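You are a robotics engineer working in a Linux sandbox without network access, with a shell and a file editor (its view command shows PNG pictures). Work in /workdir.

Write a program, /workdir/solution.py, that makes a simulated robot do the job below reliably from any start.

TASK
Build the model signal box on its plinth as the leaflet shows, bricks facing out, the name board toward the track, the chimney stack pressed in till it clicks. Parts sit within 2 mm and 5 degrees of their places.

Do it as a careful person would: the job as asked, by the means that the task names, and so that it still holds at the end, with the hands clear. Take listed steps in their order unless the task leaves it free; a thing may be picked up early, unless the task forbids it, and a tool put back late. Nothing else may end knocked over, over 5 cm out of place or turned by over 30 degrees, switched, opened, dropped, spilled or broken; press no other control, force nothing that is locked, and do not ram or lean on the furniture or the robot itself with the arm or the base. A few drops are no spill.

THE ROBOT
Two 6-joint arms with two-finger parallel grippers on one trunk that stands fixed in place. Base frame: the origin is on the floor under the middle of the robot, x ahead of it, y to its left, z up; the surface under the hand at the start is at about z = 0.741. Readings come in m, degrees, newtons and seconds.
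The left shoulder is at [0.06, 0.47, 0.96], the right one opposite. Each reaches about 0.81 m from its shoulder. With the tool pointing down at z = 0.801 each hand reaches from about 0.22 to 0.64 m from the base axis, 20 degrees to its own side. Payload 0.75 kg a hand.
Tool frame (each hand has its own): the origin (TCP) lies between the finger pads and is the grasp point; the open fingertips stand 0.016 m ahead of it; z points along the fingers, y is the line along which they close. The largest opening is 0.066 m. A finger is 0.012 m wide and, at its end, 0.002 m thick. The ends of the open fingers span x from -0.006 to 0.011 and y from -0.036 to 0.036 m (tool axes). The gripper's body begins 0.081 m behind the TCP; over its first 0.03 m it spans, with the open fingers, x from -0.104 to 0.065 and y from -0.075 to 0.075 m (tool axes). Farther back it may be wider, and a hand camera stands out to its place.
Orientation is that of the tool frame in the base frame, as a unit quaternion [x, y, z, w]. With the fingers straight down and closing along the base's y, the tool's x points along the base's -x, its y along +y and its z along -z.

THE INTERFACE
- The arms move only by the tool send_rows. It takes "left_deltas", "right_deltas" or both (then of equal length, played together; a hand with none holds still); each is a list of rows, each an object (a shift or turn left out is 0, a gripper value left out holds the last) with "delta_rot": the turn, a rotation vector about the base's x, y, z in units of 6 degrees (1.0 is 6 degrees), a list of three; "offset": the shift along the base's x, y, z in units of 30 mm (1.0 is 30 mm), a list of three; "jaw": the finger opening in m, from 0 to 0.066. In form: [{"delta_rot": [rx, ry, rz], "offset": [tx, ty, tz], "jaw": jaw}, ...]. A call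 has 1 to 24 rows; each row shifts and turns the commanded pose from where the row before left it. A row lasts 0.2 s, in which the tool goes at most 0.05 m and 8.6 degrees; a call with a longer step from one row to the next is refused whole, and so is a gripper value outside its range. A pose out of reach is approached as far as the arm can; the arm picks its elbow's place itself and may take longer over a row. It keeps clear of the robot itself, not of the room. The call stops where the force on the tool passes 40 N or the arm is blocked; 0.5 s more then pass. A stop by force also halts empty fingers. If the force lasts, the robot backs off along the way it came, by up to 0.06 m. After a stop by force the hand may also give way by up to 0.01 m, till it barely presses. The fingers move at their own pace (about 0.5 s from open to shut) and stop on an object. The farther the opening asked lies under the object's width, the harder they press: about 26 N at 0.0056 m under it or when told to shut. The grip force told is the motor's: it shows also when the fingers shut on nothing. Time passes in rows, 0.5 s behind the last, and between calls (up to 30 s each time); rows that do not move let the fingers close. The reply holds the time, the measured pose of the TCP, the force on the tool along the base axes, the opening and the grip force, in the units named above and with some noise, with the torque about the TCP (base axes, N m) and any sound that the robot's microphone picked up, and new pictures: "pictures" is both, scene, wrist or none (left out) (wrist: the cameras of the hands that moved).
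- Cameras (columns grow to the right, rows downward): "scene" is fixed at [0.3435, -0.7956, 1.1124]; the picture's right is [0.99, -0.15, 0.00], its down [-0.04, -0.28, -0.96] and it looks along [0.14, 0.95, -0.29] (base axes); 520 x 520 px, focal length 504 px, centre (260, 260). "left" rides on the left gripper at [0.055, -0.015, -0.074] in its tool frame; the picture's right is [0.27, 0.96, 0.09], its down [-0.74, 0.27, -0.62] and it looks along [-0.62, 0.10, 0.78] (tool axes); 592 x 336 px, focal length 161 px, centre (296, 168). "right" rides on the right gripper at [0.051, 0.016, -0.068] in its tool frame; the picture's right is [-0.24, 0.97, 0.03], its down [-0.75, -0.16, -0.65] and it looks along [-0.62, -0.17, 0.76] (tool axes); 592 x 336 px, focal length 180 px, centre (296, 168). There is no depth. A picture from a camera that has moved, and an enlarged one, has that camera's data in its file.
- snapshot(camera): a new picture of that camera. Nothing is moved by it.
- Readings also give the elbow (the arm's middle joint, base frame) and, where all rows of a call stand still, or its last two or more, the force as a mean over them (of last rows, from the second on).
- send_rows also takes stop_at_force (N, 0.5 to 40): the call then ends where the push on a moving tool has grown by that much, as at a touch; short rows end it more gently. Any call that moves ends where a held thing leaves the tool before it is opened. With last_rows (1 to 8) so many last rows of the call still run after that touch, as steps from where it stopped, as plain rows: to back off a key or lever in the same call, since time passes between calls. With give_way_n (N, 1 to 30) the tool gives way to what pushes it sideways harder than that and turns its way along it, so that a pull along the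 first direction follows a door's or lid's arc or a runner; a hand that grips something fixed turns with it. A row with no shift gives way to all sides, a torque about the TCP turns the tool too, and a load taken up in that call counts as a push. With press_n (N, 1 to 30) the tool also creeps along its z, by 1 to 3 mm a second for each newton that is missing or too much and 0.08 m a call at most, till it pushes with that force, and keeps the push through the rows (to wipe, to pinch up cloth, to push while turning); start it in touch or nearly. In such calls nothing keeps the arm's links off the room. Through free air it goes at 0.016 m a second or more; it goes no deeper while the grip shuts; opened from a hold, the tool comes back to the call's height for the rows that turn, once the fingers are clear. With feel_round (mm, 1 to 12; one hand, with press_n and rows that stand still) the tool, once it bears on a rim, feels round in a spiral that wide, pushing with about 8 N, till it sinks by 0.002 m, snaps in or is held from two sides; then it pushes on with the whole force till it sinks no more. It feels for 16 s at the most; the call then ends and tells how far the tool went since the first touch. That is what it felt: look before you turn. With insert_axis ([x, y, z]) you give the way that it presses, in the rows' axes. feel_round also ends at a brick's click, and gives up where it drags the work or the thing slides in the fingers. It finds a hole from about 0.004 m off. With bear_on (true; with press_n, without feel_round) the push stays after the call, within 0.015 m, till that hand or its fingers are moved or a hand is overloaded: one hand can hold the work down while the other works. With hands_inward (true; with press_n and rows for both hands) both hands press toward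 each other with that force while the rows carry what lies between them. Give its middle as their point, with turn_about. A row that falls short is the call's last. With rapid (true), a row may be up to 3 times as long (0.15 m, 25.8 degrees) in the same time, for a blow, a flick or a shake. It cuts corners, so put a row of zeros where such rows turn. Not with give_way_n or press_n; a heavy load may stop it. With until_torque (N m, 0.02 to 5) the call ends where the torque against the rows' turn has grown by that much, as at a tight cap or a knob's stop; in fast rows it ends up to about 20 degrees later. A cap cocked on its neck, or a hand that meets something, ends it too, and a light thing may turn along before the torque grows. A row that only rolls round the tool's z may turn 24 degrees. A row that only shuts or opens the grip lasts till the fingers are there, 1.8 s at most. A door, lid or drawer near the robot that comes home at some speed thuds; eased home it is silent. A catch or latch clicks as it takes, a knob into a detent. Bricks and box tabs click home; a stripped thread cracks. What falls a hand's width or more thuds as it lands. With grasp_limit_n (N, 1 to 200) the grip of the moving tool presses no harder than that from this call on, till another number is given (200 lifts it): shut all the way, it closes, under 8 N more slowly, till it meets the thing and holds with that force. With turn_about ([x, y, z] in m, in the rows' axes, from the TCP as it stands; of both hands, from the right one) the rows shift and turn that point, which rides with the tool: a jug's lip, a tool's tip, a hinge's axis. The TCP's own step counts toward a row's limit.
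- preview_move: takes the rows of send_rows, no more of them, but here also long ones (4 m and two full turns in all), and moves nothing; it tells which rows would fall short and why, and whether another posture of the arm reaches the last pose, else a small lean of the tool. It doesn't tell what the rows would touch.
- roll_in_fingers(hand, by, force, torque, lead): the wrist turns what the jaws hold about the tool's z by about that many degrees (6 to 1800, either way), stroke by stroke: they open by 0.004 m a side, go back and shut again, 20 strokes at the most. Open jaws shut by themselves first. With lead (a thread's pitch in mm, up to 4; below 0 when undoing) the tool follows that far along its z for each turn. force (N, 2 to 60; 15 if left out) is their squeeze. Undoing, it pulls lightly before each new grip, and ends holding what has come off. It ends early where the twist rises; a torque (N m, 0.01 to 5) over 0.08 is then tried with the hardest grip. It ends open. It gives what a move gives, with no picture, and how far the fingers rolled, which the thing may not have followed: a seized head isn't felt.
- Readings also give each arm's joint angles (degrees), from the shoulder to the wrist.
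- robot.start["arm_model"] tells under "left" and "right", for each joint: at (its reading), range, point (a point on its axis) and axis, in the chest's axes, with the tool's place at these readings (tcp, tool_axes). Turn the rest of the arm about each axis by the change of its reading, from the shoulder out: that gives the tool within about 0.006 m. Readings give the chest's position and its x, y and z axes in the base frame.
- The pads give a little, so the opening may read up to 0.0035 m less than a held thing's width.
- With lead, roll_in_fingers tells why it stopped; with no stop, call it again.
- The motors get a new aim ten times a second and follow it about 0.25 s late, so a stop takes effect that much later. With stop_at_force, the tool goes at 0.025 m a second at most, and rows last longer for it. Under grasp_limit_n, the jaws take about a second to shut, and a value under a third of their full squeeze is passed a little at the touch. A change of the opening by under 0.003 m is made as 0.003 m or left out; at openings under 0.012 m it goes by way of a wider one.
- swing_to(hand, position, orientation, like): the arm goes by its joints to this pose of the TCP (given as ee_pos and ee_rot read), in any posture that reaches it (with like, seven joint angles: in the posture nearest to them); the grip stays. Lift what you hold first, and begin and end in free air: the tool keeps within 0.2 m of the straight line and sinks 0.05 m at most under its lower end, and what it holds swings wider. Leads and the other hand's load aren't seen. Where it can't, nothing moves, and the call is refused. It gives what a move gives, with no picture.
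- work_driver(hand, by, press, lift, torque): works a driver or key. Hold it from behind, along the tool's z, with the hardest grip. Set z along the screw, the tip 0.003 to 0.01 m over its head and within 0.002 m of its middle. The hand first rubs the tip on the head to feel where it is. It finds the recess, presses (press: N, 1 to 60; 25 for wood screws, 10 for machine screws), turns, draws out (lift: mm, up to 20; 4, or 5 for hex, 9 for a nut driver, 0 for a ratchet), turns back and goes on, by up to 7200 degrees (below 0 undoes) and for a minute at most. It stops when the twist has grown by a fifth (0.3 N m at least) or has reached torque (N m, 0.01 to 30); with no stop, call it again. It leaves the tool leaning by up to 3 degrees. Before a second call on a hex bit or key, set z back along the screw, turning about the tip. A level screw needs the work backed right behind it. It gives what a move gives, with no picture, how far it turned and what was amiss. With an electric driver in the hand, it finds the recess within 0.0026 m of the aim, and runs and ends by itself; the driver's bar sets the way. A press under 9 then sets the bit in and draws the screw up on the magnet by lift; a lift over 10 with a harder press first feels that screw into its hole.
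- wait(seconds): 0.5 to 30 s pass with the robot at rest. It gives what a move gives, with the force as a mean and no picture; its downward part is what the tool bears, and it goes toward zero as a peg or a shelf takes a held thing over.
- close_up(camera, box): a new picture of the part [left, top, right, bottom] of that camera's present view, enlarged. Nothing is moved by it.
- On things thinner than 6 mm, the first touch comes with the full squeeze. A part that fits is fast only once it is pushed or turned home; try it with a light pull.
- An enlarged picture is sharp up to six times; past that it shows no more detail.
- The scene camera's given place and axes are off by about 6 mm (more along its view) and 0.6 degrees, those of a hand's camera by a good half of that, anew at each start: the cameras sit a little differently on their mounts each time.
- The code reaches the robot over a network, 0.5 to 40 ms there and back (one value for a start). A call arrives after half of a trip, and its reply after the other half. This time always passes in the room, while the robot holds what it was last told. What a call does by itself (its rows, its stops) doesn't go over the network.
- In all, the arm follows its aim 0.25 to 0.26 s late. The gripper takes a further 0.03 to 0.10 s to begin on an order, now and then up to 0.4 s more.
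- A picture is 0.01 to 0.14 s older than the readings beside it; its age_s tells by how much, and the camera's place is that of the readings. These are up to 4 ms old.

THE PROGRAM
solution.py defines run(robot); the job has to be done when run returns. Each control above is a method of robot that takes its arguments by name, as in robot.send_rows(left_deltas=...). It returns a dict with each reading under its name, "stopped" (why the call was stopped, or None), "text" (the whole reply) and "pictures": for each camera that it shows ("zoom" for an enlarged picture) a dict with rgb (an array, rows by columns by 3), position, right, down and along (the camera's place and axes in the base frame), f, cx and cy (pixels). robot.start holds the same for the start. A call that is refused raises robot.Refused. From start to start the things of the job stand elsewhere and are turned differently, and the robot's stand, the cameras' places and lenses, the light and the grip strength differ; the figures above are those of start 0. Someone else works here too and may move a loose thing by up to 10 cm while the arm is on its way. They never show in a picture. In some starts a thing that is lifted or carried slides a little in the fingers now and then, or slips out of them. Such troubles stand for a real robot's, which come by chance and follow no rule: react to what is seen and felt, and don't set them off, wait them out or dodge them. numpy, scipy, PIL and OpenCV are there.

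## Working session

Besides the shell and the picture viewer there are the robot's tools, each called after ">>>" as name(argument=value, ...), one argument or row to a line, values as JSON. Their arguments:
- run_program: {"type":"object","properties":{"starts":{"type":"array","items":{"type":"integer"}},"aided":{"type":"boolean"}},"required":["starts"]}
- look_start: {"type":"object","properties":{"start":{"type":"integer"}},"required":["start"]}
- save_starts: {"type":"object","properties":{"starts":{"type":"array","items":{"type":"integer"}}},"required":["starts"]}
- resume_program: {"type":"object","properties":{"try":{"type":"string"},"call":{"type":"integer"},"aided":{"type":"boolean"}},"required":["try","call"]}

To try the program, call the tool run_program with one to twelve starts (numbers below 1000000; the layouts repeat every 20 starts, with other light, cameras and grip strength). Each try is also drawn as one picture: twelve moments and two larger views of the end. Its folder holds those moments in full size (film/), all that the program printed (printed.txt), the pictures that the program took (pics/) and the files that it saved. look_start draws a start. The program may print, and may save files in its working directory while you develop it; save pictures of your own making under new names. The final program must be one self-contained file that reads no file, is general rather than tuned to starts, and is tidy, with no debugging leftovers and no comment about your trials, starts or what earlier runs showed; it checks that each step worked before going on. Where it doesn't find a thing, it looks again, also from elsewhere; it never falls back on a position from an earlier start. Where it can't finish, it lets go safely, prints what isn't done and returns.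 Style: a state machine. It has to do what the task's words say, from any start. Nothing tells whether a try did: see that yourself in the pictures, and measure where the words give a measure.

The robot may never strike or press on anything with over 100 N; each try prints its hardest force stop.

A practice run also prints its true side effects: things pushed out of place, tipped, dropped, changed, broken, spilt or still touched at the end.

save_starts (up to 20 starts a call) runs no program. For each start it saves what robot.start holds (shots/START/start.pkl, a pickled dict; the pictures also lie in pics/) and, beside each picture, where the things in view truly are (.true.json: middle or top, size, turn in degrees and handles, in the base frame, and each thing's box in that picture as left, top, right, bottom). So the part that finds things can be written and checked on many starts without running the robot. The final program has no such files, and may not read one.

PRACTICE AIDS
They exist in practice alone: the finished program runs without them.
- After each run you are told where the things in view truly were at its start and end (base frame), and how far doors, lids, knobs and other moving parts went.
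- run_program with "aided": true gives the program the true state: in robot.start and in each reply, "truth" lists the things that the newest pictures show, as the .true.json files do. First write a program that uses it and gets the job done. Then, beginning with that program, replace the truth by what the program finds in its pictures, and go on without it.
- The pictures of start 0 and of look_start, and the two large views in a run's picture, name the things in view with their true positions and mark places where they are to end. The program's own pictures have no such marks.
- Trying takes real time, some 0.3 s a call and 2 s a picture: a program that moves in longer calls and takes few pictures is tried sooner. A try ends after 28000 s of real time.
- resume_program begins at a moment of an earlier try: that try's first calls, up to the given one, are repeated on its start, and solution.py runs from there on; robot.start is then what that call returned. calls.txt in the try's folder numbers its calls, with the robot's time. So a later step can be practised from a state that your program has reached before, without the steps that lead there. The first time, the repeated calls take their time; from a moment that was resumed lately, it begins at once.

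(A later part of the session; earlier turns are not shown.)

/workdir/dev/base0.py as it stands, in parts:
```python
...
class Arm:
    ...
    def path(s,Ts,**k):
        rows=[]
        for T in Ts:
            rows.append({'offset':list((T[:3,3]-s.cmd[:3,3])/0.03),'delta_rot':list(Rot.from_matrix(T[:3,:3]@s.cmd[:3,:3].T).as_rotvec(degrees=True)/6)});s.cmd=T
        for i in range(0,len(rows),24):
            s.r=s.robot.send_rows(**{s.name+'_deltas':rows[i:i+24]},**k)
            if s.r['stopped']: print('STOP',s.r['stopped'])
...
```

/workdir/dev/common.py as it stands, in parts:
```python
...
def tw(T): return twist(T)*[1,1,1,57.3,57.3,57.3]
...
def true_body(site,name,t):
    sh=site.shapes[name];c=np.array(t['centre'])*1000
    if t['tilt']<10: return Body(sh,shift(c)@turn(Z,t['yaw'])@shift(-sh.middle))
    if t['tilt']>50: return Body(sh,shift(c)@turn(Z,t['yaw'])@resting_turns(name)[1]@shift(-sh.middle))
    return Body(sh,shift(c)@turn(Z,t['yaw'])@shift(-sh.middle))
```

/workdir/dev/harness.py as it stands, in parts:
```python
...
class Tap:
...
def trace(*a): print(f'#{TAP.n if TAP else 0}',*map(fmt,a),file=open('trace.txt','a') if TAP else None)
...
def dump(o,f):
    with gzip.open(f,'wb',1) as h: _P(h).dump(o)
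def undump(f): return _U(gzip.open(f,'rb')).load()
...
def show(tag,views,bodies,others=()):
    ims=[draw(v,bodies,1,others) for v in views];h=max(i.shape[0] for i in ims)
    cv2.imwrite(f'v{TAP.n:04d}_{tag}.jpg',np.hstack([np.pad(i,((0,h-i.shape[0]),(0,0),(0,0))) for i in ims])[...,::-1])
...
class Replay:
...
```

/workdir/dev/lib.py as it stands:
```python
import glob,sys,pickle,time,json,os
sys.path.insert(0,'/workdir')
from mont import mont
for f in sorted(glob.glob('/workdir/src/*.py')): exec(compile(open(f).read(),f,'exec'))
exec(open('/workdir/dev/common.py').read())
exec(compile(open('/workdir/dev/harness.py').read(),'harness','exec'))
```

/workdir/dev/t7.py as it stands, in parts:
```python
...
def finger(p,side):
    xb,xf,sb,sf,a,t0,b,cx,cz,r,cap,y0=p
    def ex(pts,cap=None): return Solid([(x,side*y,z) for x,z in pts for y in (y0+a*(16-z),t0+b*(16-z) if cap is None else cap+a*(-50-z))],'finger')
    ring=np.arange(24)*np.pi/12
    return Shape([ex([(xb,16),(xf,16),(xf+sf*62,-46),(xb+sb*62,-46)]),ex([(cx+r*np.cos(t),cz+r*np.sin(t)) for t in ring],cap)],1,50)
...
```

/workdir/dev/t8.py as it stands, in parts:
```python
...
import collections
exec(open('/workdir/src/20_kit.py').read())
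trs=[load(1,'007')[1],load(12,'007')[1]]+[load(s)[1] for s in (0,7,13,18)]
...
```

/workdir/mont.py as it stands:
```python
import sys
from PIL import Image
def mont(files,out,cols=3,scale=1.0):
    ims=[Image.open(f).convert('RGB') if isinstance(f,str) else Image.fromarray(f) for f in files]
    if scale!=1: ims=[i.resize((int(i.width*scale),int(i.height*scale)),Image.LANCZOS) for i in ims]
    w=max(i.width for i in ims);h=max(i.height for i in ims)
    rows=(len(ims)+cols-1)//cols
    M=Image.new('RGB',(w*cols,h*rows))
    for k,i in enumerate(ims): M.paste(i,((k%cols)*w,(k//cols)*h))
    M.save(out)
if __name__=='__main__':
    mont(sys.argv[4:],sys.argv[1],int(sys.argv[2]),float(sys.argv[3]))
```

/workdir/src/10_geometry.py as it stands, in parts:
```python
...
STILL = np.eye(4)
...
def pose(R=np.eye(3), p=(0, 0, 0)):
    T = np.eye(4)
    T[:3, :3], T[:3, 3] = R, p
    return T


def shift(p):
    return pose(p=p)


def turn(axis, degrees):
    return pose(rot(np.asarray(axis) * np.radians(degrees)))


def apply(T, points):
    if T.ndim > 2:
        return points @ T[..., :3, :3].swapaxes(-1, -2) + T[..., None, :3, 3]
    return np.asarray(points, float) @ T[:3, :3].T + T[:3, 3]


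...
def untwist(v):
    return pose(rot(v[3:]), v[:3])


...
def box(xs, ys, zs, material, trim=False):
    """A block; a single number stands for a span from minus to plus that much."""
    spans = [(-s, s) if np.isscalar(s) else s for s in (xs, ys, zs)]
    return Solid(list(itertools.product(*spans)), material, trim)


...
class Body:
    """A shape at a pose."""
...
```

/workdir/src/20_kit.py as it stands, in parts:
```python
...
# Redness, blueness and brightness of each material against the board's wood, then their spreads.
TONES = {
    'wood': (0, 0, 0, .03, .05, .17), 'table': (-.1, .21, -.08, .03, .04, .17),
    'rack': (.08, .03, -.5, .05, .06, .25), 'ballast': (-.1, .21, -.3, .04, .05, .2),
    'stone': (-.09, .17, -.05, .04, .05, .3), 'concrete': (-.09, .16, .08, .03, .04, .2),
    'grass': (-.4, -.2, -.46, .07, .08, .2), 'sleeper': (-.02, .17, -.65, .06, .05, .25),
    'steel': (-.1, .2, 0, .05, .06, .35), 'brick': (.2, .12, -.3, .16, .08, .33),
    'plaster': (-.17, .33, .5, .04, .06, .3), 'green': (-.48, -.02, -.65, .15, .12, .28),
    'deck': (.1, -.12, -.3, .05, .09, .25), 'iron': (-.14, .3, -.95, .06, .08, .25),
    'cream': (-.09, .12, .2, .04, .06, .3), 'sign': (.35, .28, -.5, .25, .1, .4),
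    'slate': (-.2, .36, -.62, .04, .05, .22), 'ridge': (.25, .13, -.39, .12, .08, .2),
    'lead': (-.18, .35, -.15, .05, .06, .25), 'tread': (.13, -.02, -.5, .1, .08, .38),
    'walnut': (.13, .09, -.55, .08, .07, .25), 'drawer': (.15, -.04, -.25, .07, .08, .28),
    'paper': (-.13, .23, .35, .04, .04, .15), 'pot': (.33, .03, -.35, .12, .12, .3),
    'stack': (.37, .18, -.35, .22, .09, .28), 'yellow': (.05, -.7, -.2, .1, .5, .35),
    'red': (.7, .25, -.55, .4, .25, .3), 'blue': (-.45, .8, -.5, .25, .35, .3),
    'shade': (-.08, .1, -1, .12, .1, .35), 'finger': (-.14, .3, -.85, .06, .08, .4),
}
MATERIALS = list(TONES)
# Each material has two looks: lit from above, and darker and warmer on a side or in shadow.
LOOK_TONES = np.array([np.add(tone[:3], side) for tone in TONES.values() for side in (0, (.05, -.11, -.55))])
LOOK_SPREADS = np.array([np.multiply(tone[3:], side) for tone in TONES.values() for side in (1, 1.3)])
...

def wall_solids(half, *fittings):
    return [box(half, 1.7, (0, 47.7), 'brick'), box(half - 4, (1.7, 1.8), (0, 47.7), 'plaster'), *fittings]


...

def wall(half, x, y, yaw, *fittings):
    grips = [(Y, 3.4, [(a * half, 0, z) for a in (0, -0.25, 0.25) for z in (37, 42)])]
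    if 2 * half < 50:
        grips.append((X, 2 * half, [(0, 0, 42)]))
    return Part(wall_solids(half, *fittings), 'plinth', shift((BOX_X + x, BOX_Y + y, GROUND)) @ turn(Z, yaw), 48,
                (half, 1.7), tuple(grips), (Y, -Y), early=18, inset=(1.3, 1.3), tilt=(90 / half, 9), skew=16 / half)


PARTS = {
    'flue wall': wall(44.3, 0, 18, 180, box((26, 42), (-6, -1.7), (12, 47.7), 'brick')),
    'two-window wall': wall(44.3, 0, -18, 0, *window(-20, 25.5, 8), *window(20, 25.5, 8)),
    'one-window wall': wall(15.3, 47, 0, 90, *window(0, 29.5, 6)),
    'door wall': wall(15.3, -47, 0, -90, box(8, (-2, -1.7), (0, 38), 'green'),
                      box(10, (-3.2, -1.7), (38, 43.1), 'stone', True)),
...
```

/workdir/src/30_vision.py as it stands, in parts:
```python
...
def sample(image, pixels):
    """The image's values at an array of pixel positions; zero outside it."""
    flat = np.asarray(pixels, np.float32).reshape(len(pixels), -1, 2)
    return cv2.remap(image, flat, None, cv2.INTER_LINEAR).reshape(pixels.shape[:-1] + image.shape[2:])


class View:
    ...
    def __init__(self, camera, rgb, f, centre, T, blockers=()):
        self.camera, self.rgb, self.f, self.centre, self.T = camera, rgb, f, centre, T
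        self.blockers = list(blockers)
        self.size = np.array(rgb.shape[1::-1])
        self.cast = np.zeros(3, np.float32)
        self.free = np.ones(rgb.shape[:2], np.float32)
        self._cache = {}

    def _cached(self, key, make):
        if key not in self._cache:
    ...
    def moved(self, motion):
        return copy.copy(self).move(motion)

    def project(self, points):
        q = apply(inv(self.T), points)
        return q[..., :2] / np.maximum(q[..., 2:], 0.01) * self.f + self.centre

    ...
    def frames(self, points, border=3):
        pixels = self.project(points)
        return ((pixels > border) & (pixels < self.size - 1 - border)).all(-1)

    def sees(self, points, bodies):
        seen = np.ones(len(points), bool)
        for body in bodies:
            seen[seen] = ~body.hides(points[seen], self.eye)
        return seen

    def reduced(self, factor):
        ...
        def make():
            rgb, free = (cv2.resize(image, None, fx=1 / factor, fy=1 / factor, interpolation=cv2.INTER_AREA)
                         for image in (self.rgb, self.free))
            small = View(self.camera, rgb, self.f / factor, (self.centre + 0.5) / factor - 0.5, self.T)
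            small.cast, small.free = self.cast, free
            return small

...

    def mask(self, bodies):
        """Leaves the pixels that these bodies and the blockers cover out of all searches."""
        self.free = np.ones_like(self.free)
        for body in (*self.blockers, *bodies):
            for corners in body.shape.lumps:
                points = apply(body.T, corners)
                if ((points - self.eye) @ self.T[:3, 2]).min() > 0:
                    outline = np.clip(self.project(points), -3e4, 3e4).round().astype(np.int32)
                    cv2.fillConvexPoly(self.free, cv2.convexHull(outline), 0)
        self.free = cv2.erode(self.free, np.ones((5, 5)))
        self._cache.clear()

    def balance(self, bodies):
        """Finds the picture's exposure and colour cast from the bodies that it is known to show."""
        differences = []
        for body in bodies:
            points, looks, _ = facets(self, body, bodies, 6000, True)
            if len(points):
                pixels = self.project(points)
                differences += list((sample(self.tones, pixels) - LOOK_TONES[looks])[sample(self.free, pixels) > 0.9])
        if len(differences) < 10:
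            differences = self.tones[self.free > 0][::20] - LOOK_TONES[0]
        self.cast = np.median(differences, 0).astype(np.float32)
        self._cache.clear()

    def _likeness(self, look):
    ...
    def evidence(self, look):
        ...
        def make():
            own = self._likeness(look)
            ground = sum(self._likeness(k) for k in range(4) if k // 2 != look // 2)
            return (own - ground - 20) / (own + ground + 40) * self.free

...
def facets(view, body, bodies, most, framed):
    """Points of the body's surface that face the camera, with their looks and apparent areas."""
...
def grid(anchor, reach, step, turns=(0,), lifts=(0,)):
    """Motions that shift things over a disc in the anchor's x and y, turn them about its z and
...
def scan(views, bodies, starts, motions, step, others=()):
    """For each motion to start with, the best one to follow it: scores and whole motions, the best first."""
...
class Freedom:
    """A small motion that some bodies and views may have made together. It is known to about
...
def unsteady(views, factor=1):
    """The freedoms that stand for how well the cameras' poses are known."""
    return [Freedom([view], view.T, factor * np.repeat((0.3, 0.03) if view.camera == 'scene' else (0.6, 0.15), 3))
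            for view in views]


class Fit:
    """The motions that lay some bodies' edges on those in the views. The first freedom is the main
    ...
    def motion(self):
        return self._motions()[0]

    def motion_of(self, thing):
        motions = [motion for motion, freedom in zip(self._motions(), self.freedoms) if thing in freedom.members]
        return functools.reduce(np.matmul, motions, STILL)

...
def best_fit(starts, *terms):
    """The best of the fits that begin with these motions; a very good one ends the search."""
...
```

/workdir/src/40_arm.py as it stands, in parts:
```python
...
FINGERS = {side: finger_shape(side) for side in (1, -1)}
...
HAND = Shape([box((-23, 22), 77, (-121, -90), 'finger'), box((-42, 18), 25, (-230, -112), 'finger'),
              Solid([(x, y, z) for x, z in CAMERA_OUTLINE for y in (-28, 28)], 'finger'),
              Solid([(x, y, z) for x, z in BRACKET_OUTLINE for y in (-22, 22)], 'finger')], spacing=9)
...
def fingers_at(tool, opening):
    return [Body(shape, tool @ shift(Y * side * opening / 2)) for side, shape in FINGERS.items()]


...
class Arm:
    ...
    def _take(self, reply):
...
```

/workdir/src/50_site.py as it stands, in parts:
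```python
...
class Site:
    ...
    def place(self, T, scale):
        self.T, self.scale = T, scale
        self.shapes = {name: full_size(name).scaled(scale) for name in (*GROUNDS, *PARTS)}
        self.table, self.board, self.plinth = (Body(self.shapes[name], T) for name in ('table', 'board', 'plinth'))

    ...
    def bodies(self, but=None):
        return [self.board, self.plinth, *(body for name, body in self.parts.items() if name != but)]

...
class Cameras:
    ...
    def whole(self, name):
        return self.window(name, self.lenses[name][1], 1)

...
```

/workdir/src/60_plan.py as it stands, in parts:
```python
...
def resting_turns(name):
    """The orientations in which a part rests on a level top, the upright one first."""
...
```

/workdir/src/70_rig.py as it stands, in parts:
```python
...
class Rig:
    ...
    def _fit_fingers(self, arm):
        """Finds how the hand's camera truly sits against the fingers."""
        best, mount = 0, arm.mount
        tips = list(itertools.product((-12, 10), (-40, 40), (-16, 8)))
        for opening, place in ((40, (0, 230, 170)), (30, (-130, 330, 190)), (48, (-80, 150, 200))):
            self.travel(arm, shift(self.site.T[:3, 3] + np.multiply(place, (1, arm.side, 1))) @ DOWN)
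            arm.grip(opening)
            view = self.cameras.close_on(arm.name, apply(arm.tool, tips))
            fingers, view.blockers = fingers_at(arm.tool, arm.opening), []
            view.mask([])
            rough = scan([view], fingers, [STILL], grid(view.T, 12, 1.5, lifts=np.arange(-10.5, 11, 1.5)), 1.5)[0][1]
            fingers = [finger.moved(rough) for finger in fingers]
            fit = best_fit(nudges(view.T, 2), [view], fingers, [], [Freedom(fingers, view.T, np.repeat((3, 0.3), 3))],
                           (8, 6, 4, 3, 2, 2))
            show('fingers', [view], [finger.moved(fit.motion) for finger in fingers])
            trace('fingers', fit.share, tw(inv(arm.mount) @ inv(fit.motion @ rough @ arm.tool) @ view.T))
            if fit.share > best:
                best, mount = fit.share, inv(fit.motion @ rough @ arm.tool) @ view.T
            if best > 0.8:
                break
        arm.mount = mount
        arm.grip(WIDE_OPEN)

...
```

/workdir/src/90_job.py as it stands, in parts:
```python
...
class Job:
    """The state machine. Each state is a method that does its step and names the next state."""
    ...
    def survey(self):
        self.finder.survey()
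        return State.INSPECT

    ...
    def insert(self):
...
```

View /tmp/b.png

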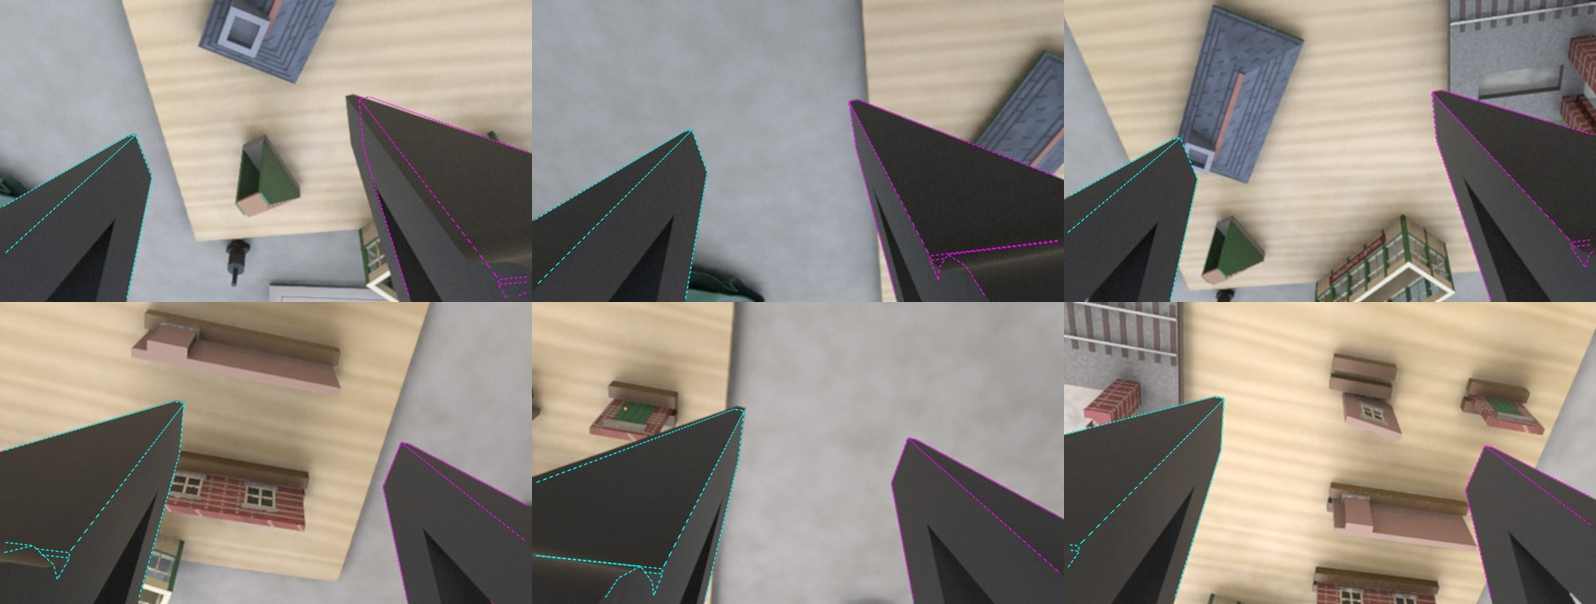

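```bash
cd /workdir/dev && python - <<'E'
import sys; sys.path.insert(0,'/workdir/dev'); from ed import *
cut('src/70_rig.py',"            rough = scan(","            if best > 0.8","""            found = scan([view], fingers, grid(view.T, 0, 1, lifts=range(-10, 11, 2)), grid(view.T, 12, 1), 1.5)
            fit = best_fit([motion for _, motion in found], [view], fingers, [],
                           [Freedom(fingers, view.T, np.repeat((6, 0.3), 3))], (8, 6, 4, 3, 2, 2))
            show('fingers', [view], [finger.moved(fit.motion) for finger in fingers])
            trace('fingers', fit.share, tw(inv(arm.mount) @ inv(fit.motion @ arm.tool) @ view.T))
            if fit.share > best:
                best, mount = fit.share, inv(fit.motion @ arm.tool) @ view.T
""")
sub('src/70_rig.py',"((40, (0, 230, 170)), (30, (-130, 330, 190)), (48, (-80, 150, 200)))","((48, (0, 230, 170)), (42, (-130, 330, 190)), (52, (-80, 150, 200)))")
E
cat > t20.py <<'E'
from lib import *
import lib
os.chdir('/tmp')
for d in ('020_start12','021_start16','021_start18'):
    R=Replay(d);log=R.log;lib.TAP=T=Tap(R);job=Job(T)
    ns=[int(l.split()[0][1:]) for l in open(f'/workdir/runs/{d}/trace.txt') if ' fingers ' in l]
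    for n in ns:
        arm=job.rig.arms[log[n-1][2]['camera']];arm._take(log[n-2][3]);R.log=log[n-1:]
        view=job.rig.cameras.whole(arm.name);fingers,view.blockers=fingers_at(arm.tool,arm.opening),[];view.mask([]);t=time.time()
        found = scan([view], fingers, grid(view.T, 0, 1, lifts=range(-10, 11, 2)), grid(view.T, 12, 1), 1.5)
        fit = best_fit([motion for _, motion in found], [view], fingers, [],[Freedom(fingers, view.T, np.repeat((6, 0.3), 3))], (8, 6, 4, 3, 2, 2))
        print(n,round(fit.share,2),tw(inv(arm.mount) @ inv(fit.motion @ arm.tool) @ view.T),round(time.time()-t,1))
E
export OMP_NUM_THREADS=1; python t20.py
```

```text
7 0.77 [ 1.59  0.25  0.56 -0.13 -0.02  0.1 ] 0.3
10 0.82 [ 2.16  0.41  0.83  0.03 -0.34  0.1 ] 0.3
55 0.76 [ 2.41  1.49 -0.35  0.53  0.32  0.43] 0.3
58 0.8 [2.08 1.23 0.08 0.41 0.51 0.44] 0.3
61 0.88 [2.54 1.37 0.22 0.51 0.26 0.45] 0.1
7 0.77 [-3.55 -1.55  3.73 -0.08  0.03 -0.14] 0.2
10 0.77 [-3.28 -1.38  3.26 -0.04 -0.14 -0.13] 0.2
13 0.87 [-3.74 -1.54  3.58 -0.11  0.14 -0.14] 0.1
58 0.77 [ 1.71 -0.23 -0.44  0.28  0.58  0.63] 0.3
61 0.76 [ 1.55 -0.07 -1.05  0.31  0.7   0.6 ] 0.3
64 0.84 [ 1.87 -0.17 -0.6   0.29  0.5   0.65] 0.3
7 0.74 [-3.59 -0.55 -6.07 -0.18  0.06  0.02] 0.3
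10 0.79 [-3.24 -0.32 -6.73 -0.11 -0.18  0.04] 0.3
13 0.81 [-3.65 -0.58 -5.97 -0.2   0.1   0.03] 0.3
58 0.92 [-2.41 -3.74  4.    0.19  0.23  0.21] 0.1
```

```bash
cd /workdir/dev && cat > sv.py <<'E'
from lib import *
import lib
DIRS={int(f.split('start')[1].split('/')[0]):os.path.dirname(f) for f in sorted(glob.glob('/workdir/runs/0[12]*/survey.pkl')) if int(f.split('/')[3][:3]) in (17,18,20,21)}
def load(k):
    site,V,T,M=undump(DIRS[k]+'/survey.pkl');site.place(site.T,site.scale)
    V=[v for p in V for v in p]
    for v in V: v.mask([]);v.balance([site.table,site.board,site.plinth])
    return site,V,T,M
E
cat > t21.py <<'E'
from sv import *
# true poses, refined; tone statistics
POSES={};S={}
for k in range(20):
    site,V,T,M=load(k)
    for n in PARTS: site.parts[n]=true_body(site,n,T[n]).moved(M)
    out=[]
    for n,b in site.parts.items():
        t=T[n];c=b.middle;others=site.bodies(but=n)
        W=[v for v in V if v.frames(c,20) and v.camera!='scene' and v.sees(c[None],v.blockers)[0]]+[min((v for v in V if v.camera=='scene'),key=lambda v:np.linalg.norm(v.project(c)-v.size/2))]
        if t['tilt']>10:
            B=Body(b.shape,shift(-b.shape.middle))
            Rs=[pose(R) for R in Rotation.random(400,random_state=0).as_matrix()] if t['tilt']<80 else [turn(Z,y)@r for r in resting_turns(n)[1:] for y in range(0,360,10)]
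            Rs=[R for R in Rs if abs(np.degrees(np.arccos(R[2,2]))-t['tilt'])<15]
            rng=np.random.default_rng(0)
            mot=lambda s:np.array([shift(c)@untwist(x)@shift(-c) for x in rng.normal(size=(600,6))*np.repeat([1.5,.15],3)*s])
            f=scan(W,[B],[shift(c)@R for R in Rs],mot(1),2,others)[:5]
            for s in (.7,.4,.2): f=scan(W,[B],[m for _,m in f],mot(s),1.5,others)
            b.T=f[0][1]@B.T
        else:
            f=scan(W,[b],[STILL],grid(shift(c),2,.5,(-1,0,1),(-.5,0,.5)),1.2,others);b.T=f[0][1]@b.T
        fit=Fit(W,[b],others,[Freedom([b],shift(b.middle),[1,1,1,3,3,3]),*unsteady(W,.5)],(2,2));b.T=fit.motion@b.T
        POSES[k,n]=b.T;out.append(f'{n[:4]} {len(W)} {f[0][0]:.2f}/{fit.share:.2f}')
        for v in W:
            v=v.moved(fit.motion_of(v));p,l,a=facets(v,b,[b,*others,*v.blockers],400,True)
            if len(p):
                tn=sample(v.tones,v.project(p))-v.cast
                for q in set(l): S.setdefault((n,q),[]).append((k,tn[(l==q)&(a>.4)]))
    print(k,' '.join(out),flush=True)
pickle.dump((POSES,S),open('/workdir/dev/poses.pkl','wb'))
E
export OMP_NUM_THREADS=1; time python t21.py
```

```text
0 flue 9 0.20/0.78 two- 9 0.40/0.80 one- 7 0.13/0.78 door 3 0.40/0.76 floo 4 0.70/0.89 stai 6 0.44/0.77 desk 4 0.69/0.74 stov 4 0.67/0.84 leve 4 0.58/0.78 cabi 5 0.49/0.76 roof 8 0.92/0.91 chim 6 0.54/0.82
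1 flue 6 0.39/0.74 two- 7 0.53/0.76 one- 6 0.34/0.78 door 4 0.48/0.80 floo 7 0.59/0.91 stai 6 0.36/0.76 desk 5 0.64/0.73 stov 5 0.65/0.80 leve 7 0.40/0.81 cabi 5 0.33/0.76 roof 6 0.92/0.88 chim 6 0.44/0.74
2 flue 8 0.23/0.83 two- 6 0.61/0.77 one- 6 0.26/0.85 door 6 0.58/0.84 floo 5 0.88/0.86 stai 4 0.39/0.84 desk 3 0.67/0.93 stov 4 0.95/0.93 leve 5 0.52/0.87 cabi 3 0.50/0.84 roof 6 0.93/0.90 chim 5 0.40/0.82
3 flue 6 0.17/0.78 two- 5 0.54/0.79 one- 5 0.20/0.80 door 5 0.39/0.78 floo 8 0.72/0.84 stai 5 0.36/0.79 desk 7 0.67/0.70 stov 6 0.59/0.87 leve 5 0.51/0.83 cabi 5 0.44/0.81 roof 6 0.87/0.91 chim 6 0.24/0.76
4 flue 7 0.21/0.67 two- 6 0.44/0.71 one- 5 0.07/0.71 door 6 0.12/0.57 floo 4 0.43/0.84 stai 6 0.52/0.83 desk 4 0.58/0.79 stov 6 0.63/0.86 leve 4 0.60/0.83 cabi 5 0.41/0.76 roof 6 0.81/0.85 chim 3 0.47/0.73
5 flue 6 0.27/0.72 two- 6 0.44/0.84 one- 5 0.26/0.70 door 7 0.49/0.86 floo 9 0.76/0.82 stai 6 0.39/0.71 desk 7 0.44/0.79 stov 4 0.71/0.81 leve 5 0.49/0.78 cabi 5 0.41/0.71 roof 7 0.89/0.86 chim 7 0.34/0.83
6 flue 6 0.29/0.71 two- 8 0.65/0.80 one- 5 0.32/0.79 door 4 0.54/0.85 floo 7 0.70/0.82 stai 6 0.51/0.76 desk 5 0.56/0.74 stov 5 0.57/0.83 leve 4 0.66/0.82 cabi 6 0.40/0.78 roof 7 0.90/0.89 chim 8 0.45/0.81
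7 flue 6 0.08/0.62 two- 6 0.29/0.62 one- 6 0.13/0.76 door 8 0.25/0.69 floo 5 0.46/0.69 stai 7 0.21/0.54 desk 5 0.20/0.47 stov 6 0.23/0.51 leve 4 0.39/0.64 cabi 3 0.34/0.70 roof 6 0.50/0.47 chim 4 0.19/0.69
8 flue 6 0.26/0.80 two- 6 0.55/0.69 one- 6 0.37/0.78 door 4 0.43/0.75 floo 4 0.69/0.93 stai 7 0.47/0.88 desk 6 0.66/0.76 stov 4 0.85/0.88 leve 6 0.42/0.78 cabi 8 0.47/0.76 roof 7 0.96/0.88 chim 6 0.45/0.86
9 flue 6 0.19/0.65 two- 5 0.48/0.83 one- 7 0.20/0.75 door 5 0.36/0.82 floo 6 0.67/0.89 stai 7 0.45/0.79 desk 5 0.78/0.86 stov 3 0.81/0.91 leve 6 0.48/0.85 cabi 7 0.36/0.83 roof 6 0.74/0.89 chim 5 0.37/0.67
10 flue 7 0.33/0.80 two- 7 0.49/0.80 one- 5 0.30/0.81 door 5 0.57/0.75 floo 8 0.79/0.83 stai 6 0.55/0.70 desk 5 0.73/0.83 stov 5 0.70/0.88 leve 6 0.58/0.87 cabi 5 0.46/0.80 roof 6 0.94/0.87 chim 7 0.45/0.81
11 flue 5 0.32/0.78 two- 4 0.46/0.85 one- 6 0.28/0.83 door 5 0.51/0.75 floo 5 0.64/0.88 stai 6 0.52/0.79 desk 6 0.47/0.72 stov 8 0.64/0.75 leve 5 0.32/0.85 cabi 5 0.35/0.79 roof 8 0.84/0.84 chim 8 0.46/0.80
12 flue 8 0.28/0.59 two- 6 0.54/0.72 one- 6 0.30/0.68 door 4 0.38/0.81 floo 6 0.80/0.86 stai 5 0.57/0.77 desk 4 0.57/0.83 stov 6 0.65/0.79 leve 5 0.50/0.78 cabi 5 0.38/0.74 roof 6 1.02/0.88 chim 4 0.42/0.74
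13 flue 9 0.29/0.75 two- 6 0.43/0.70 one- 8 0.23/0.81 door 6 0.32/0.75 floo 6 0.74/0.80 stai 8 0.53/0.83 desk 5 0.62/0.75 stov 5 0.87/0.86 leve 9 0.45/0.87 cabi 6 0.43/0.76 roof 8 0.93/0.82 chim 6 0.40/0.78
14 flue 6 0.32/0.73 two- 6 0.51/0.76 one- 6 0.18/0.72 door 6 0.28/0.65 floo 7 0.45/0.77 stai 7 0.47/0.67 desk 4 0.44/0.69 stov 8 0.52/0.84 leve 5 0.51/0.78 cabi 6 0.53/0.78 roof 8 0.82/0.76 chim 7 0.38/0.74
15 flue 5 0.38/0.70 two- 4 0.46/0.76 one- 7 0.24/0.72 door 5 0.45/0.72 floo 6 0.62/0.91 stai 4 0.42/0.79 desk 5 0.44/0.76 stov 3 0.88/0.91 leve 6 0.55/0.71 cabi 5 0.50/0.81 roof 7 0.79/0.85 chim 7 0.38/0.84
16 flue 8 0.33/0.57 two- 5 0.46/0.81 one- 7 0.25/0.74 door 6 0.48/0.82 floo 6 0.82/0.88 stai 6 0.48/0.89 desk 5 0.72/0.76 stov 7 0.65/0.79 leve 5 0.46/0.93 cabi 6 0.61/0.79 roof 5 0.96/0.89 chim 5 0.40/0.88
17 flue 6 0.22/0.72 two- 6 0.54/0.77 one- 6 0.17/0.77 door 5 0.40/0.76 floo 3 0.70/0.87 stai 6 0.47/0.73 desk 6 0.43/0.67 stov 4 0.75/0.71 leve 4 0.49/0.76 cabi 5 0.37/0.78 roof 6 0.87/0.81 chim 7 0.47/0.80
18 flue 7 0.22/0.70 two- 4 0.41/0.82 one- 7 0.27/0.78 door 6 0.42/0.82 floo 7 0.81/0.89 stai 6 0.52/0.87 desk 4 0.42/0.62 stov 5 0.71/0.86 leve 6 0.39/0.78 cabi 3 0.55/0.78 roof 7 0.94/0.83 chim 5 0.52/0.79
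19 flue 7 0.01/0.59 two- 6 0.34/0.75 one- 7 0.12/0.70 door 5 0.22/0.65 floo 4 0.55/0.95 stai 5 0.45/0.82 desk 4 0.53/0.66 stov 6 0.60/0.83 leve 7 0.34/0.80 cabi 6 0.48/0.76 roof 7 0.90/0.85 chim 2 0.35/0.73
real	1m11.050s
user	1m8.634s
sys	0m1.431s
```

```bash
cd /workdir/dev && cat > t22.py <<'E'
from lib import *
P,S=pickle.load(open('poses.pkl','rb'))
for (n,q),L in sorted(S.items(),key=lambda i:(i[0][1],i[0][0])):
    A=np.concatenate([a for k,a in L if k!=7])
    if len(A)<150: continue
    lo,m,hi=np.percentile(A,[16,50,84],axis=0)
    print(MATERIALS[q//2].ljust(8),'top ' if q%2==0 else 'side',n[:6].ljust(6),str(len(A)).rjust(5),m,(hi-lo)/2,'  model',LOOK_TONES[q],LOOK_SPREADS[q])
E
python t22.py
```

```text
stone    top  chimne   841 [-0.06  0.15  0.  ] [0.04 0.03 0.16]   model [-0.09  0.17 -0.05] [0.04 0.05 0.3 ]
stone    top  one-wi   150 [-0.01  0.06 -0.6 ] [0.04 0.05 0.19]   model [-0.09  0.17 -0.05] [0.04 0.05 0.3 ]
stone    top  stairs   381 [-0.11  0.13 -1.03] [0.03 0.07 0.33]   model [-0.09  0.17 -0.05] [0.04 0.05 0.3 ]
stone    top  two-wi   194 [ 0.03  0.08 -0.62] [0.09 0.05 0.19]   model [-0.09  0.17 -0.05] [0.04 0.05 0.3 ]
stone    side chimne  1588 [-0.02  0.11 -0.55] [0.07 0.06 0.3 ]   model [-0.04  0.06 -0.6 ] [0.05 0.07 0.39]
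stone    side door w   410 [-0.03  0.05 -0.57] [0.08 0.05 0.18]   model [-0.04  0.06 -0.6 ] [0.05 0.07 0.39]
stone    side one-wi   313 [ 0.01  0.03 -0.62] [0.05 0.04 0.16]   model [-0.04  0.06 -0.6 ] [0.05 0.07 0.39]
stone    side stairs   614 [-0.02  0.05 -0.7 ] [0.04 0.05 0.15]   model [-0.04  0.06 -0.6 ] [0.05 0.07 0.39]
stone    side two-wi   354 [-0.    0.05 -0.54] [0.08 0.05 0.23]   model [-0.04  0.06 -0.6 ] [0.05 0.07 0.39]
steel    side lever    585 [-0.03  0.14 -0.28] [0.06 0.11 0.22]   model [-0.05  0.09 -0.55] [0.07 0.08 0.45]
brick    top  door w   823 [ 0.22  0.12 -0.35] [0.1  0.08 0.14]   model [ 0.2   0.12 -0.3 ] [0.16 0.08 0.33]
brick    top  flue w  1513 [ 0.05  0.13 -0.04] [0.03 0.04 0.11]   model [ 0.2   0.12 -0.3 ] [0.16 0.08 0.33]
brick    top  one-wi  1193 [ 0.04  0.12 -0.02] [0.02 0.04 0.08]   model [ 0.2   0.12 -0.3 ] [0.16 0.08 0.33]
brick    top  two-wi  1147 [ 0.28  0.11 -0.34] [0.11 0.07 0.16]   model [ 0.2   0.12 -0.3 ] [0.16 0.08 0.33]
brick    side door w  3751 [ 0.17  0.03 -0.81] [0.1  0.08 0.28]   model [ 0.25  0.01 -0.85] [0.21 0.1  0.43]
brick    side flue w  5862 [ 0.14  0.03 -0.73] [0.04 0.07 0.22]   model [ 0.25  0.01 -0.85] [0.21 0.1  0.43]
brick    side one-wi  6060 [ 0.11  0.03 -0.71] [0.05 0.06 0.3 ]   model [ 0.25  0.01 -0.85] [0.21 0.1  0.43]
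brick    side two-wi  5280 [ 0.25  0.04 -0.84] [0.12 0.08 0.25]   model [ 0.25  0.01 -0.85] [0.21 0.1  0.43]
plaster  side door w  1047 [-0.09  0.22 -0.02] [0.04 0.01 0.16]   model [-0.12  0.22 -0.05] [0.05 0.08 0.39]
plaster  side flue w  1571 [-0.1   0.22 -0.04] [0.02 0.02 0.16]   model [-0.12  0.22 -0.05] [0.05 0.08 0.39]
plaster  side one-wi  2632 [-0.09  0.21 -0.01] [0.02 0.02 0.13]   model [-0.12  0.22 -0.05] [0.05 0.08 0.39]
green    top  cabin    728 [-0.14  0.06 -0.37] [0.04 0.05 0.21]   model [-0.48 -0.02 -0.65] [0.15 0.12 0.28]
green    top  floor   1899 [-0.33  0.   -0.69] [0.17 0.08 0.26]   model [-0.48 -0.02 -0.65] [0.15 0.12 0.28]
green    top  stairs   562 [-0.13 -0.07 -0.56] [0.14 0.06 0.27]   model [-0.48 -0.02 -0.65] [0.15 0.12 0.28]
green    side cabin   2568 [-0.2  -0.05 -0.85] [0.16 0.1  0.35]   model [-0.43 -0.13 -1.2 ] [0.2  0.16 0.36]
green    side door w  1740 [-0.43 -0.15 -1.22] [0.22 0.08 0.19]   model [-0.43 -0.13 -1.2 ] [0.2  0.16 0.36]
green    side floor    659 [-0.34 -0.08 -1.06] [0.13 0.08 0.18]   model [-0.43 -0.13 -1.2 ] [0.2  0.16 0.36]
green    side roof     713 [-0.24  0.02 -0.99] [0.09 0.12 0.24]   model [-0.43 -0.13 -1.2 ] [0.2  0.16 0.36]
green    side stairs  2914 [-0.46 -0.15 -1.09] [0.14 0.08 0.17]   model [-0.43 -0.13 -1.2 ] [0.2  0.16 0.36]
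deck     top  floor   6727 [ 0.1  -0.09 -0.11] [0.04 0.08 0.12]   model [ 0.1  -0.12 -0.3 ] [0.05 0.09 0.25]
deck     side floor   1755 [ 0.12 -0.15 -0.95] [0.09 0.11 0.31]   model [ 0.15 -0.23 -0.85] [0.07 0.12 0.33]
iron     top  floor   1689 [-0.1   0.23 -0.92] [0.1  0.13 0.25]   model [-0.14  0.3  -0.95] [0.06 0.08 0.25]
iron     top  lever   3388 [-0.1   0.27 -0.98] [0.08 0.09 0.2 ]   model [-0.14  0.3  -0.95] [0.06 0.08 0.25]
iron     top  stove   3570 [-0.12  0.25 -0.92] [0.05 0.08 0.28]   model [-0.14  0.3  -0.95] [0.06 0.08 0.25]
iron     side lever   4528 [-0.05  0.14 -1.42] [0.06 0.1  0.25]   model [-0.09  0.19 -1.5 ] [0.08 0.1  0.33]
iron     side one-wi   458 [-0.01 -0.04 -0.98] [0.03 0.06 0.38]   model [-0.09  0.19 -1.5 ] [0.08 0.1  0.33]
iron     side stove   7068 [-0.06  0.16 -1.41] [0.06 0.1  0.28]   model [-0.09  0.19 -1.5 ] [0.08 0.1  0.33]
iron     side two-wi   796 [-0.04  0.03 -0.85] [0.03 0.05 0.45]   model [-0.09  0.19 -1.5 ] [0.08 0.1  0.33]
cream    top  cabin    982 [-0.08  0.11  0.32] [0.02 0.03 0.09]   model [-0.09  0.12  0.2 ] [0.04 0.06 0.3 ]
cream    side cabin   4440 [-0.04 -0.01 -0.48] [0.05 0.06 0.33]   model [-0.04  0.01 -0.35] [0.05 0.08 0.39]
cream    side one-wi   316 [-0.02  0.   -0.59] [0.03 0.05 0.15]   model [-0.04  0.01 -0.35] [0.05 0.08 0.39]
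cream    side two-wi   337 [-0.03  0.04 -0.54] [0.05 0.04 0.22]   model [-0.04  0.01 -0.35] [0.05 0.08 0.39]
sign     side cabin    231 [ 0.26  0.02 -0.94] [0.16 0.08 0.27]   model [ 0.4   0.17 -1.05] [0.33 0.13 0.52]
slate    top  roof   12016 [-0.2   0.33 -0.6 ] [0.03 0.04 0.17]   model [-0.2   0.36 -0.62] [0.04 0.05 0.22]
ridge    top  roof     576 [ 0.22  0.19 -0.38] [0.08 0.06 0.11]   model [ 0.25  0.13 -0.39] [0.12 0.08 0.2 ]
ridge    side roof     198 [ 0.06  0.26 -0.61] [0.09 0.04 0.18]   model [ 0.3   0.02 -0.94] [0.16 0.1  0.26]
lead     top  roof     332 [-0.16  0.29 -0.12] [0.02 0.03 0.13]   model [-0.18  0.35 -0.15] [0.05 0.06 0.25]
lead     side roof     937 [-0.15  0.28 -0.77] [0.06 0.06 0.28]   model [-0.13  0.24 -0.7 ] [0.07 0.08 0.33]
tread    top  stairs  2264 [ 0.1  -0.08 -0.48] [0.08 0.09 0.37]   model [ 0.13 -0.02 -0.5 ] [0.1  0.08 0.38]
walnut   top  desk    2473 [ 0.06  0.09 -0.38] [0.08 0.07 0.22]   model [ 0.13  0.09 -0.55] [0.08 0.07 0.25]
walnut   side desk    4831 [ 0.18 -0.07 -1.08] [0.07 0.11 0.27]   model [ 0.18 -0.02 -1.1 ] [0.1  0.09 0.33]
drawer   top  desk     203 [ 0.14 -0.13 -0.55] [0.05 0.09 0.35]   model [ 0.15 -0.04 -0.25] [0.07 0.08 0.28]
drawer   side desk    1584 [ 0.19 -0.17 -0.82] [0.05 0.1  0.2 ]   model [ 0.2  -0.15 -0.8 ] [0.09 0.1  0.36]
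paper    top  desk    1435 [-0.1   0.2   0.35] [0.02 0.02 0.11]   model [-0.13  0.23  0.35] [0.04 0.04 0.15]
pot      top  chimne   879 [ 0.25  0.01 -0.4 ] [0.07 0.11 0.19]   model [ 0.33  0.03 -0.35] [0.12 0.12 0.3 ]
pot      side chimne   291 [ 0.23 -0.01 -0.8 ] [0.09 0.11 0.26]   model [ 0.38 -0.08 -0.9 ] [0.16 0.16 0.39]
stack    top  chimne  6096 [ 0.25  0.13 -0.36] [0.15 0.07 0.22]   model [ 0.37  0.18 -0.35] [0.22 0.09 0.28]
stack    side chimne  3684 [ 0.2   0.08 -0.89] [0.16 0.09 0.3 ]   model [ 0.42  0.07 -0.9 ] [0.29 0.12 0.36]
yellow   side lever    504 [ 0.05 -0.28 -0.58] [0.06 0.3  0.27]   model [ 0.1  -0.81 -0.75] [0.13 0.65 0.45]
red      side lever    609 [ 0.36  0.14 -0.97] [0.31 0.19 0.36]   model [ 0.75  0.14 -1.1 ] [0.52 0.33 0.39]
blue     side lever    412 [-0.14  0.49 -0.94] [0.18 0.23 0.36]   model [-0.4   0.69 -1.05] [0.33 0.45 0.39]
```

```bash
cd /workdir/dev && python - <<'E'
import sys; sys.path.insert(0,'/workdir/dev'); from ed import *
cut('src/20_kit.py',"TONES = {","MATERIALS =","""TONES = {
    'wood': (0, 0, 0, .03, .05, .17), 'table': (-.1, .21, -.08, .03, .04, .17),
    'rack': (.08, .03, -.5, .05, .06, .25), 'ballast': (-.1, .21, -.3, .04, .05, .2),
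    'stone': (-.08, .16, -.05, .04, .05, .25), 'concrete': (-.09, .16, .08, .03, .04, .2),
    'grass': (-.4, -.2, -.46, .07, .08, .2), 'sleeper': (-.02, .17, -.65, .06, .05, .25),
    'steel': (-.1, .2, 0, .05, .06, .35), 'brick': (.22, .12, -.32, .13, .08, .26),
    'buff': (.06, .13, -.1, .04, .05, .2), 'plaster': (-.15, .33, .52, .03, .04, .17),
    'green': (-.38, 0, -.6, .16, .09, .25), 'deck': (.1, -.1, -.2, .05, .08, .2),
    'iron': (-.11, .26, -.92, .06, .08, .25), 'cream': (-.09, .11, .2, .04, .05, .27),
    'sign': (.3, .2, -.45, .2, .1, .3), 'slate': (-.2, .34, -.6, .04, .05, .2),
    'ridge': (.23, .17, -.39, .1, .08, .2), 'lead': (-.18, .33, -.15, .04, .06, .22),
    'tread': (.11, -.06, -.5, .09, .09, .38), 'walnut': (.11, .07, -.48, .08, .08, .23),
    'drawer': (.14, -.08, -.33, .06, .09, .26), 'paper': (-.11, .21, .35, .03, .03, .13),
    'pot': (.25, .03, -.35, .09, .11, .22), 'stack': (.24, .15, -.35, .15, .08, .24),
    'yellow': (.03, -.4, -.1, .08, .35, .3), 'red': (.45, .25, -.45, .33, .2, .3),
    'blue': (-.3, .65, -.45, .22, .28, .3), 'shade': (-.08, .1, -1, .12, .1, .35),
    'finger': (-.14, .3, -.85, .06, .08, .4),
}
""")
sub('src/20_kit.py',"""def wall_solids(half, *fittings):
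    return [box(half, 1.7, (0, 47.7), 'brick'),""","""def wall_solids(half, material, *fittings):
    return [box(half, 1.7, (0, 47.7), material),""")
sub('src/20_kit.py',"def wall(half, x, y, yaw, *fittings):","def wall(half, x, y, yaw, *looks):")
sub('src/20_kit.py',"wall_solids(half, *fittings), 'plinth'","wall_solids(half, *looks), 'plinth'")
sub('src/20_kit.py',"wall(44.3, 0, 18, 180, box((26, 42), (-6, -1.7), (12, 47.7), 'brick'))","wall(44.3, 0, 18, 180, 'buff', box((26, 42), (-6, -1.7), (12, 47.7), 'buff'))")
sub('src/20_kit.py',"wall(44.3, 0, -18, 0, ","wall(44.3, 0, -18, 0, 'brick', ")
sub('src/20_kit.py',"wall(15.3, 47, 0, 90, ","wall(15.3, 47, 0, 90, 'buff', ")
sub('src/20_kit.py',"wall(15.3, -47, 0, -90, ","wall(15.3, -47, 0, -90, 'brick', ")
cut('src/30_vision.py',"    def mask(","    def balance",'''    def _cover(self, bodies):
        covered = np.zeros_like(self.free)
        for body in bodies:
            for corners in body.shape.lumps:
                points = apply(body.T, corners)
                if ((points - self.eye) @ self.T[:3, 2]).min() > 0:
                    outline = np.clip(self.project(points), -3e4, 3e4).round().astype(np.int32)
                    cv2.fillConvexPoly(covered, cv2.convexHull(outline), 1)
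        return covered

    def mask(self, bodies, board=None):
        """Leaves the pixels that these bodies and the blockers cover out of all searches. With a board,
        only wood counts as background where that lies, and only the table round it."""
        rim = np.ones((5, 5))
        self.free = 1 - cv2.dilate(self._cover([*self.blockers, *bodies]), rim)
        if board:
            wood = self._cover([board])
            self.grounds = cv2.dilate(np.dstack([wood, 1 - wood]), rim, iterations=2)
        self._cache.clear()

''')
sub('src/30_vision.py',"""        self._cache = {}

    def _cached""","""        self.grounds = np.dstack([self.free] * 2)
        self._cache = {}

    def _cached""")
sub('src/30_vision.py',"""            rgb, free = (cv2.resize(image, None, fx=1 / factor, fy=1 / factor, interpolation=cv2.INTER_AREA)
                         for image in (self.rgb, self.free))""","""            rgb, *masks = (cv2.resize(image, None, fx=1 / factor, fy=1 / factor, interpolation=cv2.INTER_AREA)
                           for image in (self.rgb, self.free, self.grounds))""")
sub('src/30_vision.py',"small.cast, small.free = self.cast, free","small.cast, small.free, small.grounds = self.cast, *masks")
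sub('src/30_vision.py',"sum(self._likeness(k) for k","sum(self._likeness(k) * self.grounds[..., k // 2] for k")
sub('dev/sv.py',"for v in V: v.mask([])","for v in V: v.grounds=np.dstack([np.ones_like(v.free)]*2);v.blockers=[Body(HAND if len(b.shape.lumps)==4 and b.shape.low[2]<-200 else FINGERS[1 if b.shape.high[1]>5 else -1],b.T) for b in v.blockers];v.mask([])")
E
grep -B12 -A6 "left the tool" ../runs/018_start1/trace.txt ../runs/018_start11/trace.txt | cut -d- -f2- | cut -c1-170 | grep -v "^--" | head -50
```

```text
#930 SEATED cabin 0.80 0.53 [-0.12 -0.34 -0.02 0.16 0.06 0.07]
#930 STATE INSPECT roof t 1598 cpu 154
#938 inspect roof 0.93 0.79 tilt 0
#938 ===== roof right 3.02  lean 30.06 [-2.00 0.00 4.09]
#938 STATE PICK roof t 1611 cpu 157
#941 refine roof 0.90 0.87 [1.27 0.08 0.04 -0.20 0.06 -0.13]
#943 lower 28 [-3.28 -0.42 -3.11 -0.17 0.37 -0.32] 4.30
#944 refine roof 0.94 0.90 [-0.29 -0.15 -0.20 -0.05 -0.01 -0.03]
#946 lower 16 [-1.10 0.01 -1.08 0.06 0.16 0.06] 4.80
#947 lower 6 [0.59 0.49 0.32 0.03 0.20 -0.11] 5.20
#948 lower 0 [0.55 0.51 1.35 -0.12 -0.09 0.06] 5.30
#949 closed 52.10 52.87 23.50
../runs/018_start1/trace.txt:#951 REPLY stopped in row 1 (right hand): the held thing left the tool; the commanded pose is now the measured one {'stopped in row 1 (right 
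../runs/018_start1/trace.txt:#951 TROUBLE the right arm stopped: stopped in row 1 (right hand): the held thing left the tool; the commanded pose is now the measured one
#951 STATE RECOVER roof t 1625 cpu 157
#954 STATE SURVEY roof t 1628 cpu 157
#955 TRUTH {'name': 'slate roof', 'centre': [0.466, -0.134, 0.767], 'size': [0.108, 0.053, 0.031], 'yaw': -102.0, 'tilt': 0, 'foot_top_z': [0.751, 0.783]}
#955 STATE INSPECT roof t 1628 cpu 158
#961 inspect roof 0.94 0.79 tilt 0
#961 ===== roof right 3.00  lean 30.07 [-2.00 0.00 4.09]
-
#895 ===== roof right 0.79  lean 7.44 [-0.78 0.00 1.88]
#895 STATE PICK roof t 1546 cpu 157
#898 refine roof 0.90 0.74 [-0.93 -0.16 -0.91 -0.38 0.31 0.06]
#900 lower 28 [-1.21 -0.18 1.15 -0.02 0.38 -0.05] 4.30
#901 refine roof 0.87 0.73 [-0.82 0.20 -0.17 -0.02 -0.02 -0.01]
#903 lower 16 [-0.46 -0.22 -0.93 0.11 0.49 -0.08] 4.70
#904 lower 6 [-1.18 0.16 -0.88 -0.05 0.16 0.29] 3.70
#905 lower 0 [0.30 1.23 0.80 0.03 0.14 -0.09] 4.80
#906 closed 53.90 54.82 26.50
#910 measure 0.64 [0.90 0.53] 0.37 [0.49 -6.11 -0.80 1.12 -0.00 1.93]
#910 grip vs plan [0.92 1.07 6.41 1.03 2.01 -0.23]
#910 STATE INSERT roof t 1562 cpu 159
../runs/018_start11/trace.txt:#911 REPLY stopped in row 1 (right hand): the held thing left the tool; the commanded pose is now the measured one {'stopped in row 1 (right
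../runs/018_start11/trace.txt:#911 TROUBLE the right arm stopped: stopped in row 1 (right hand): the held thing left the tool; the commanded pose is now the measured one
#911 STATE RECOVER roof t 1564 cpu 159
#914 STATE SURVEY roof t 1566 cpu 159
#915 TRUTH {'name': 'slate roof', 'centre': [0.385, -0.313, 0.759], 'size': [0.112, 0.055, 0.032], 'yaw': -36.0, 'tilt': 0, 'foot_top_z': [0.743, 0.776]}
#915 STATE INSPECT roof t 1567 cpu 159
#920 inspect roof 0.93 0.91 tilt 0
#920 ===== roof right 0.78  lean 7.44 [-0.78 -0.00 1.88]
```

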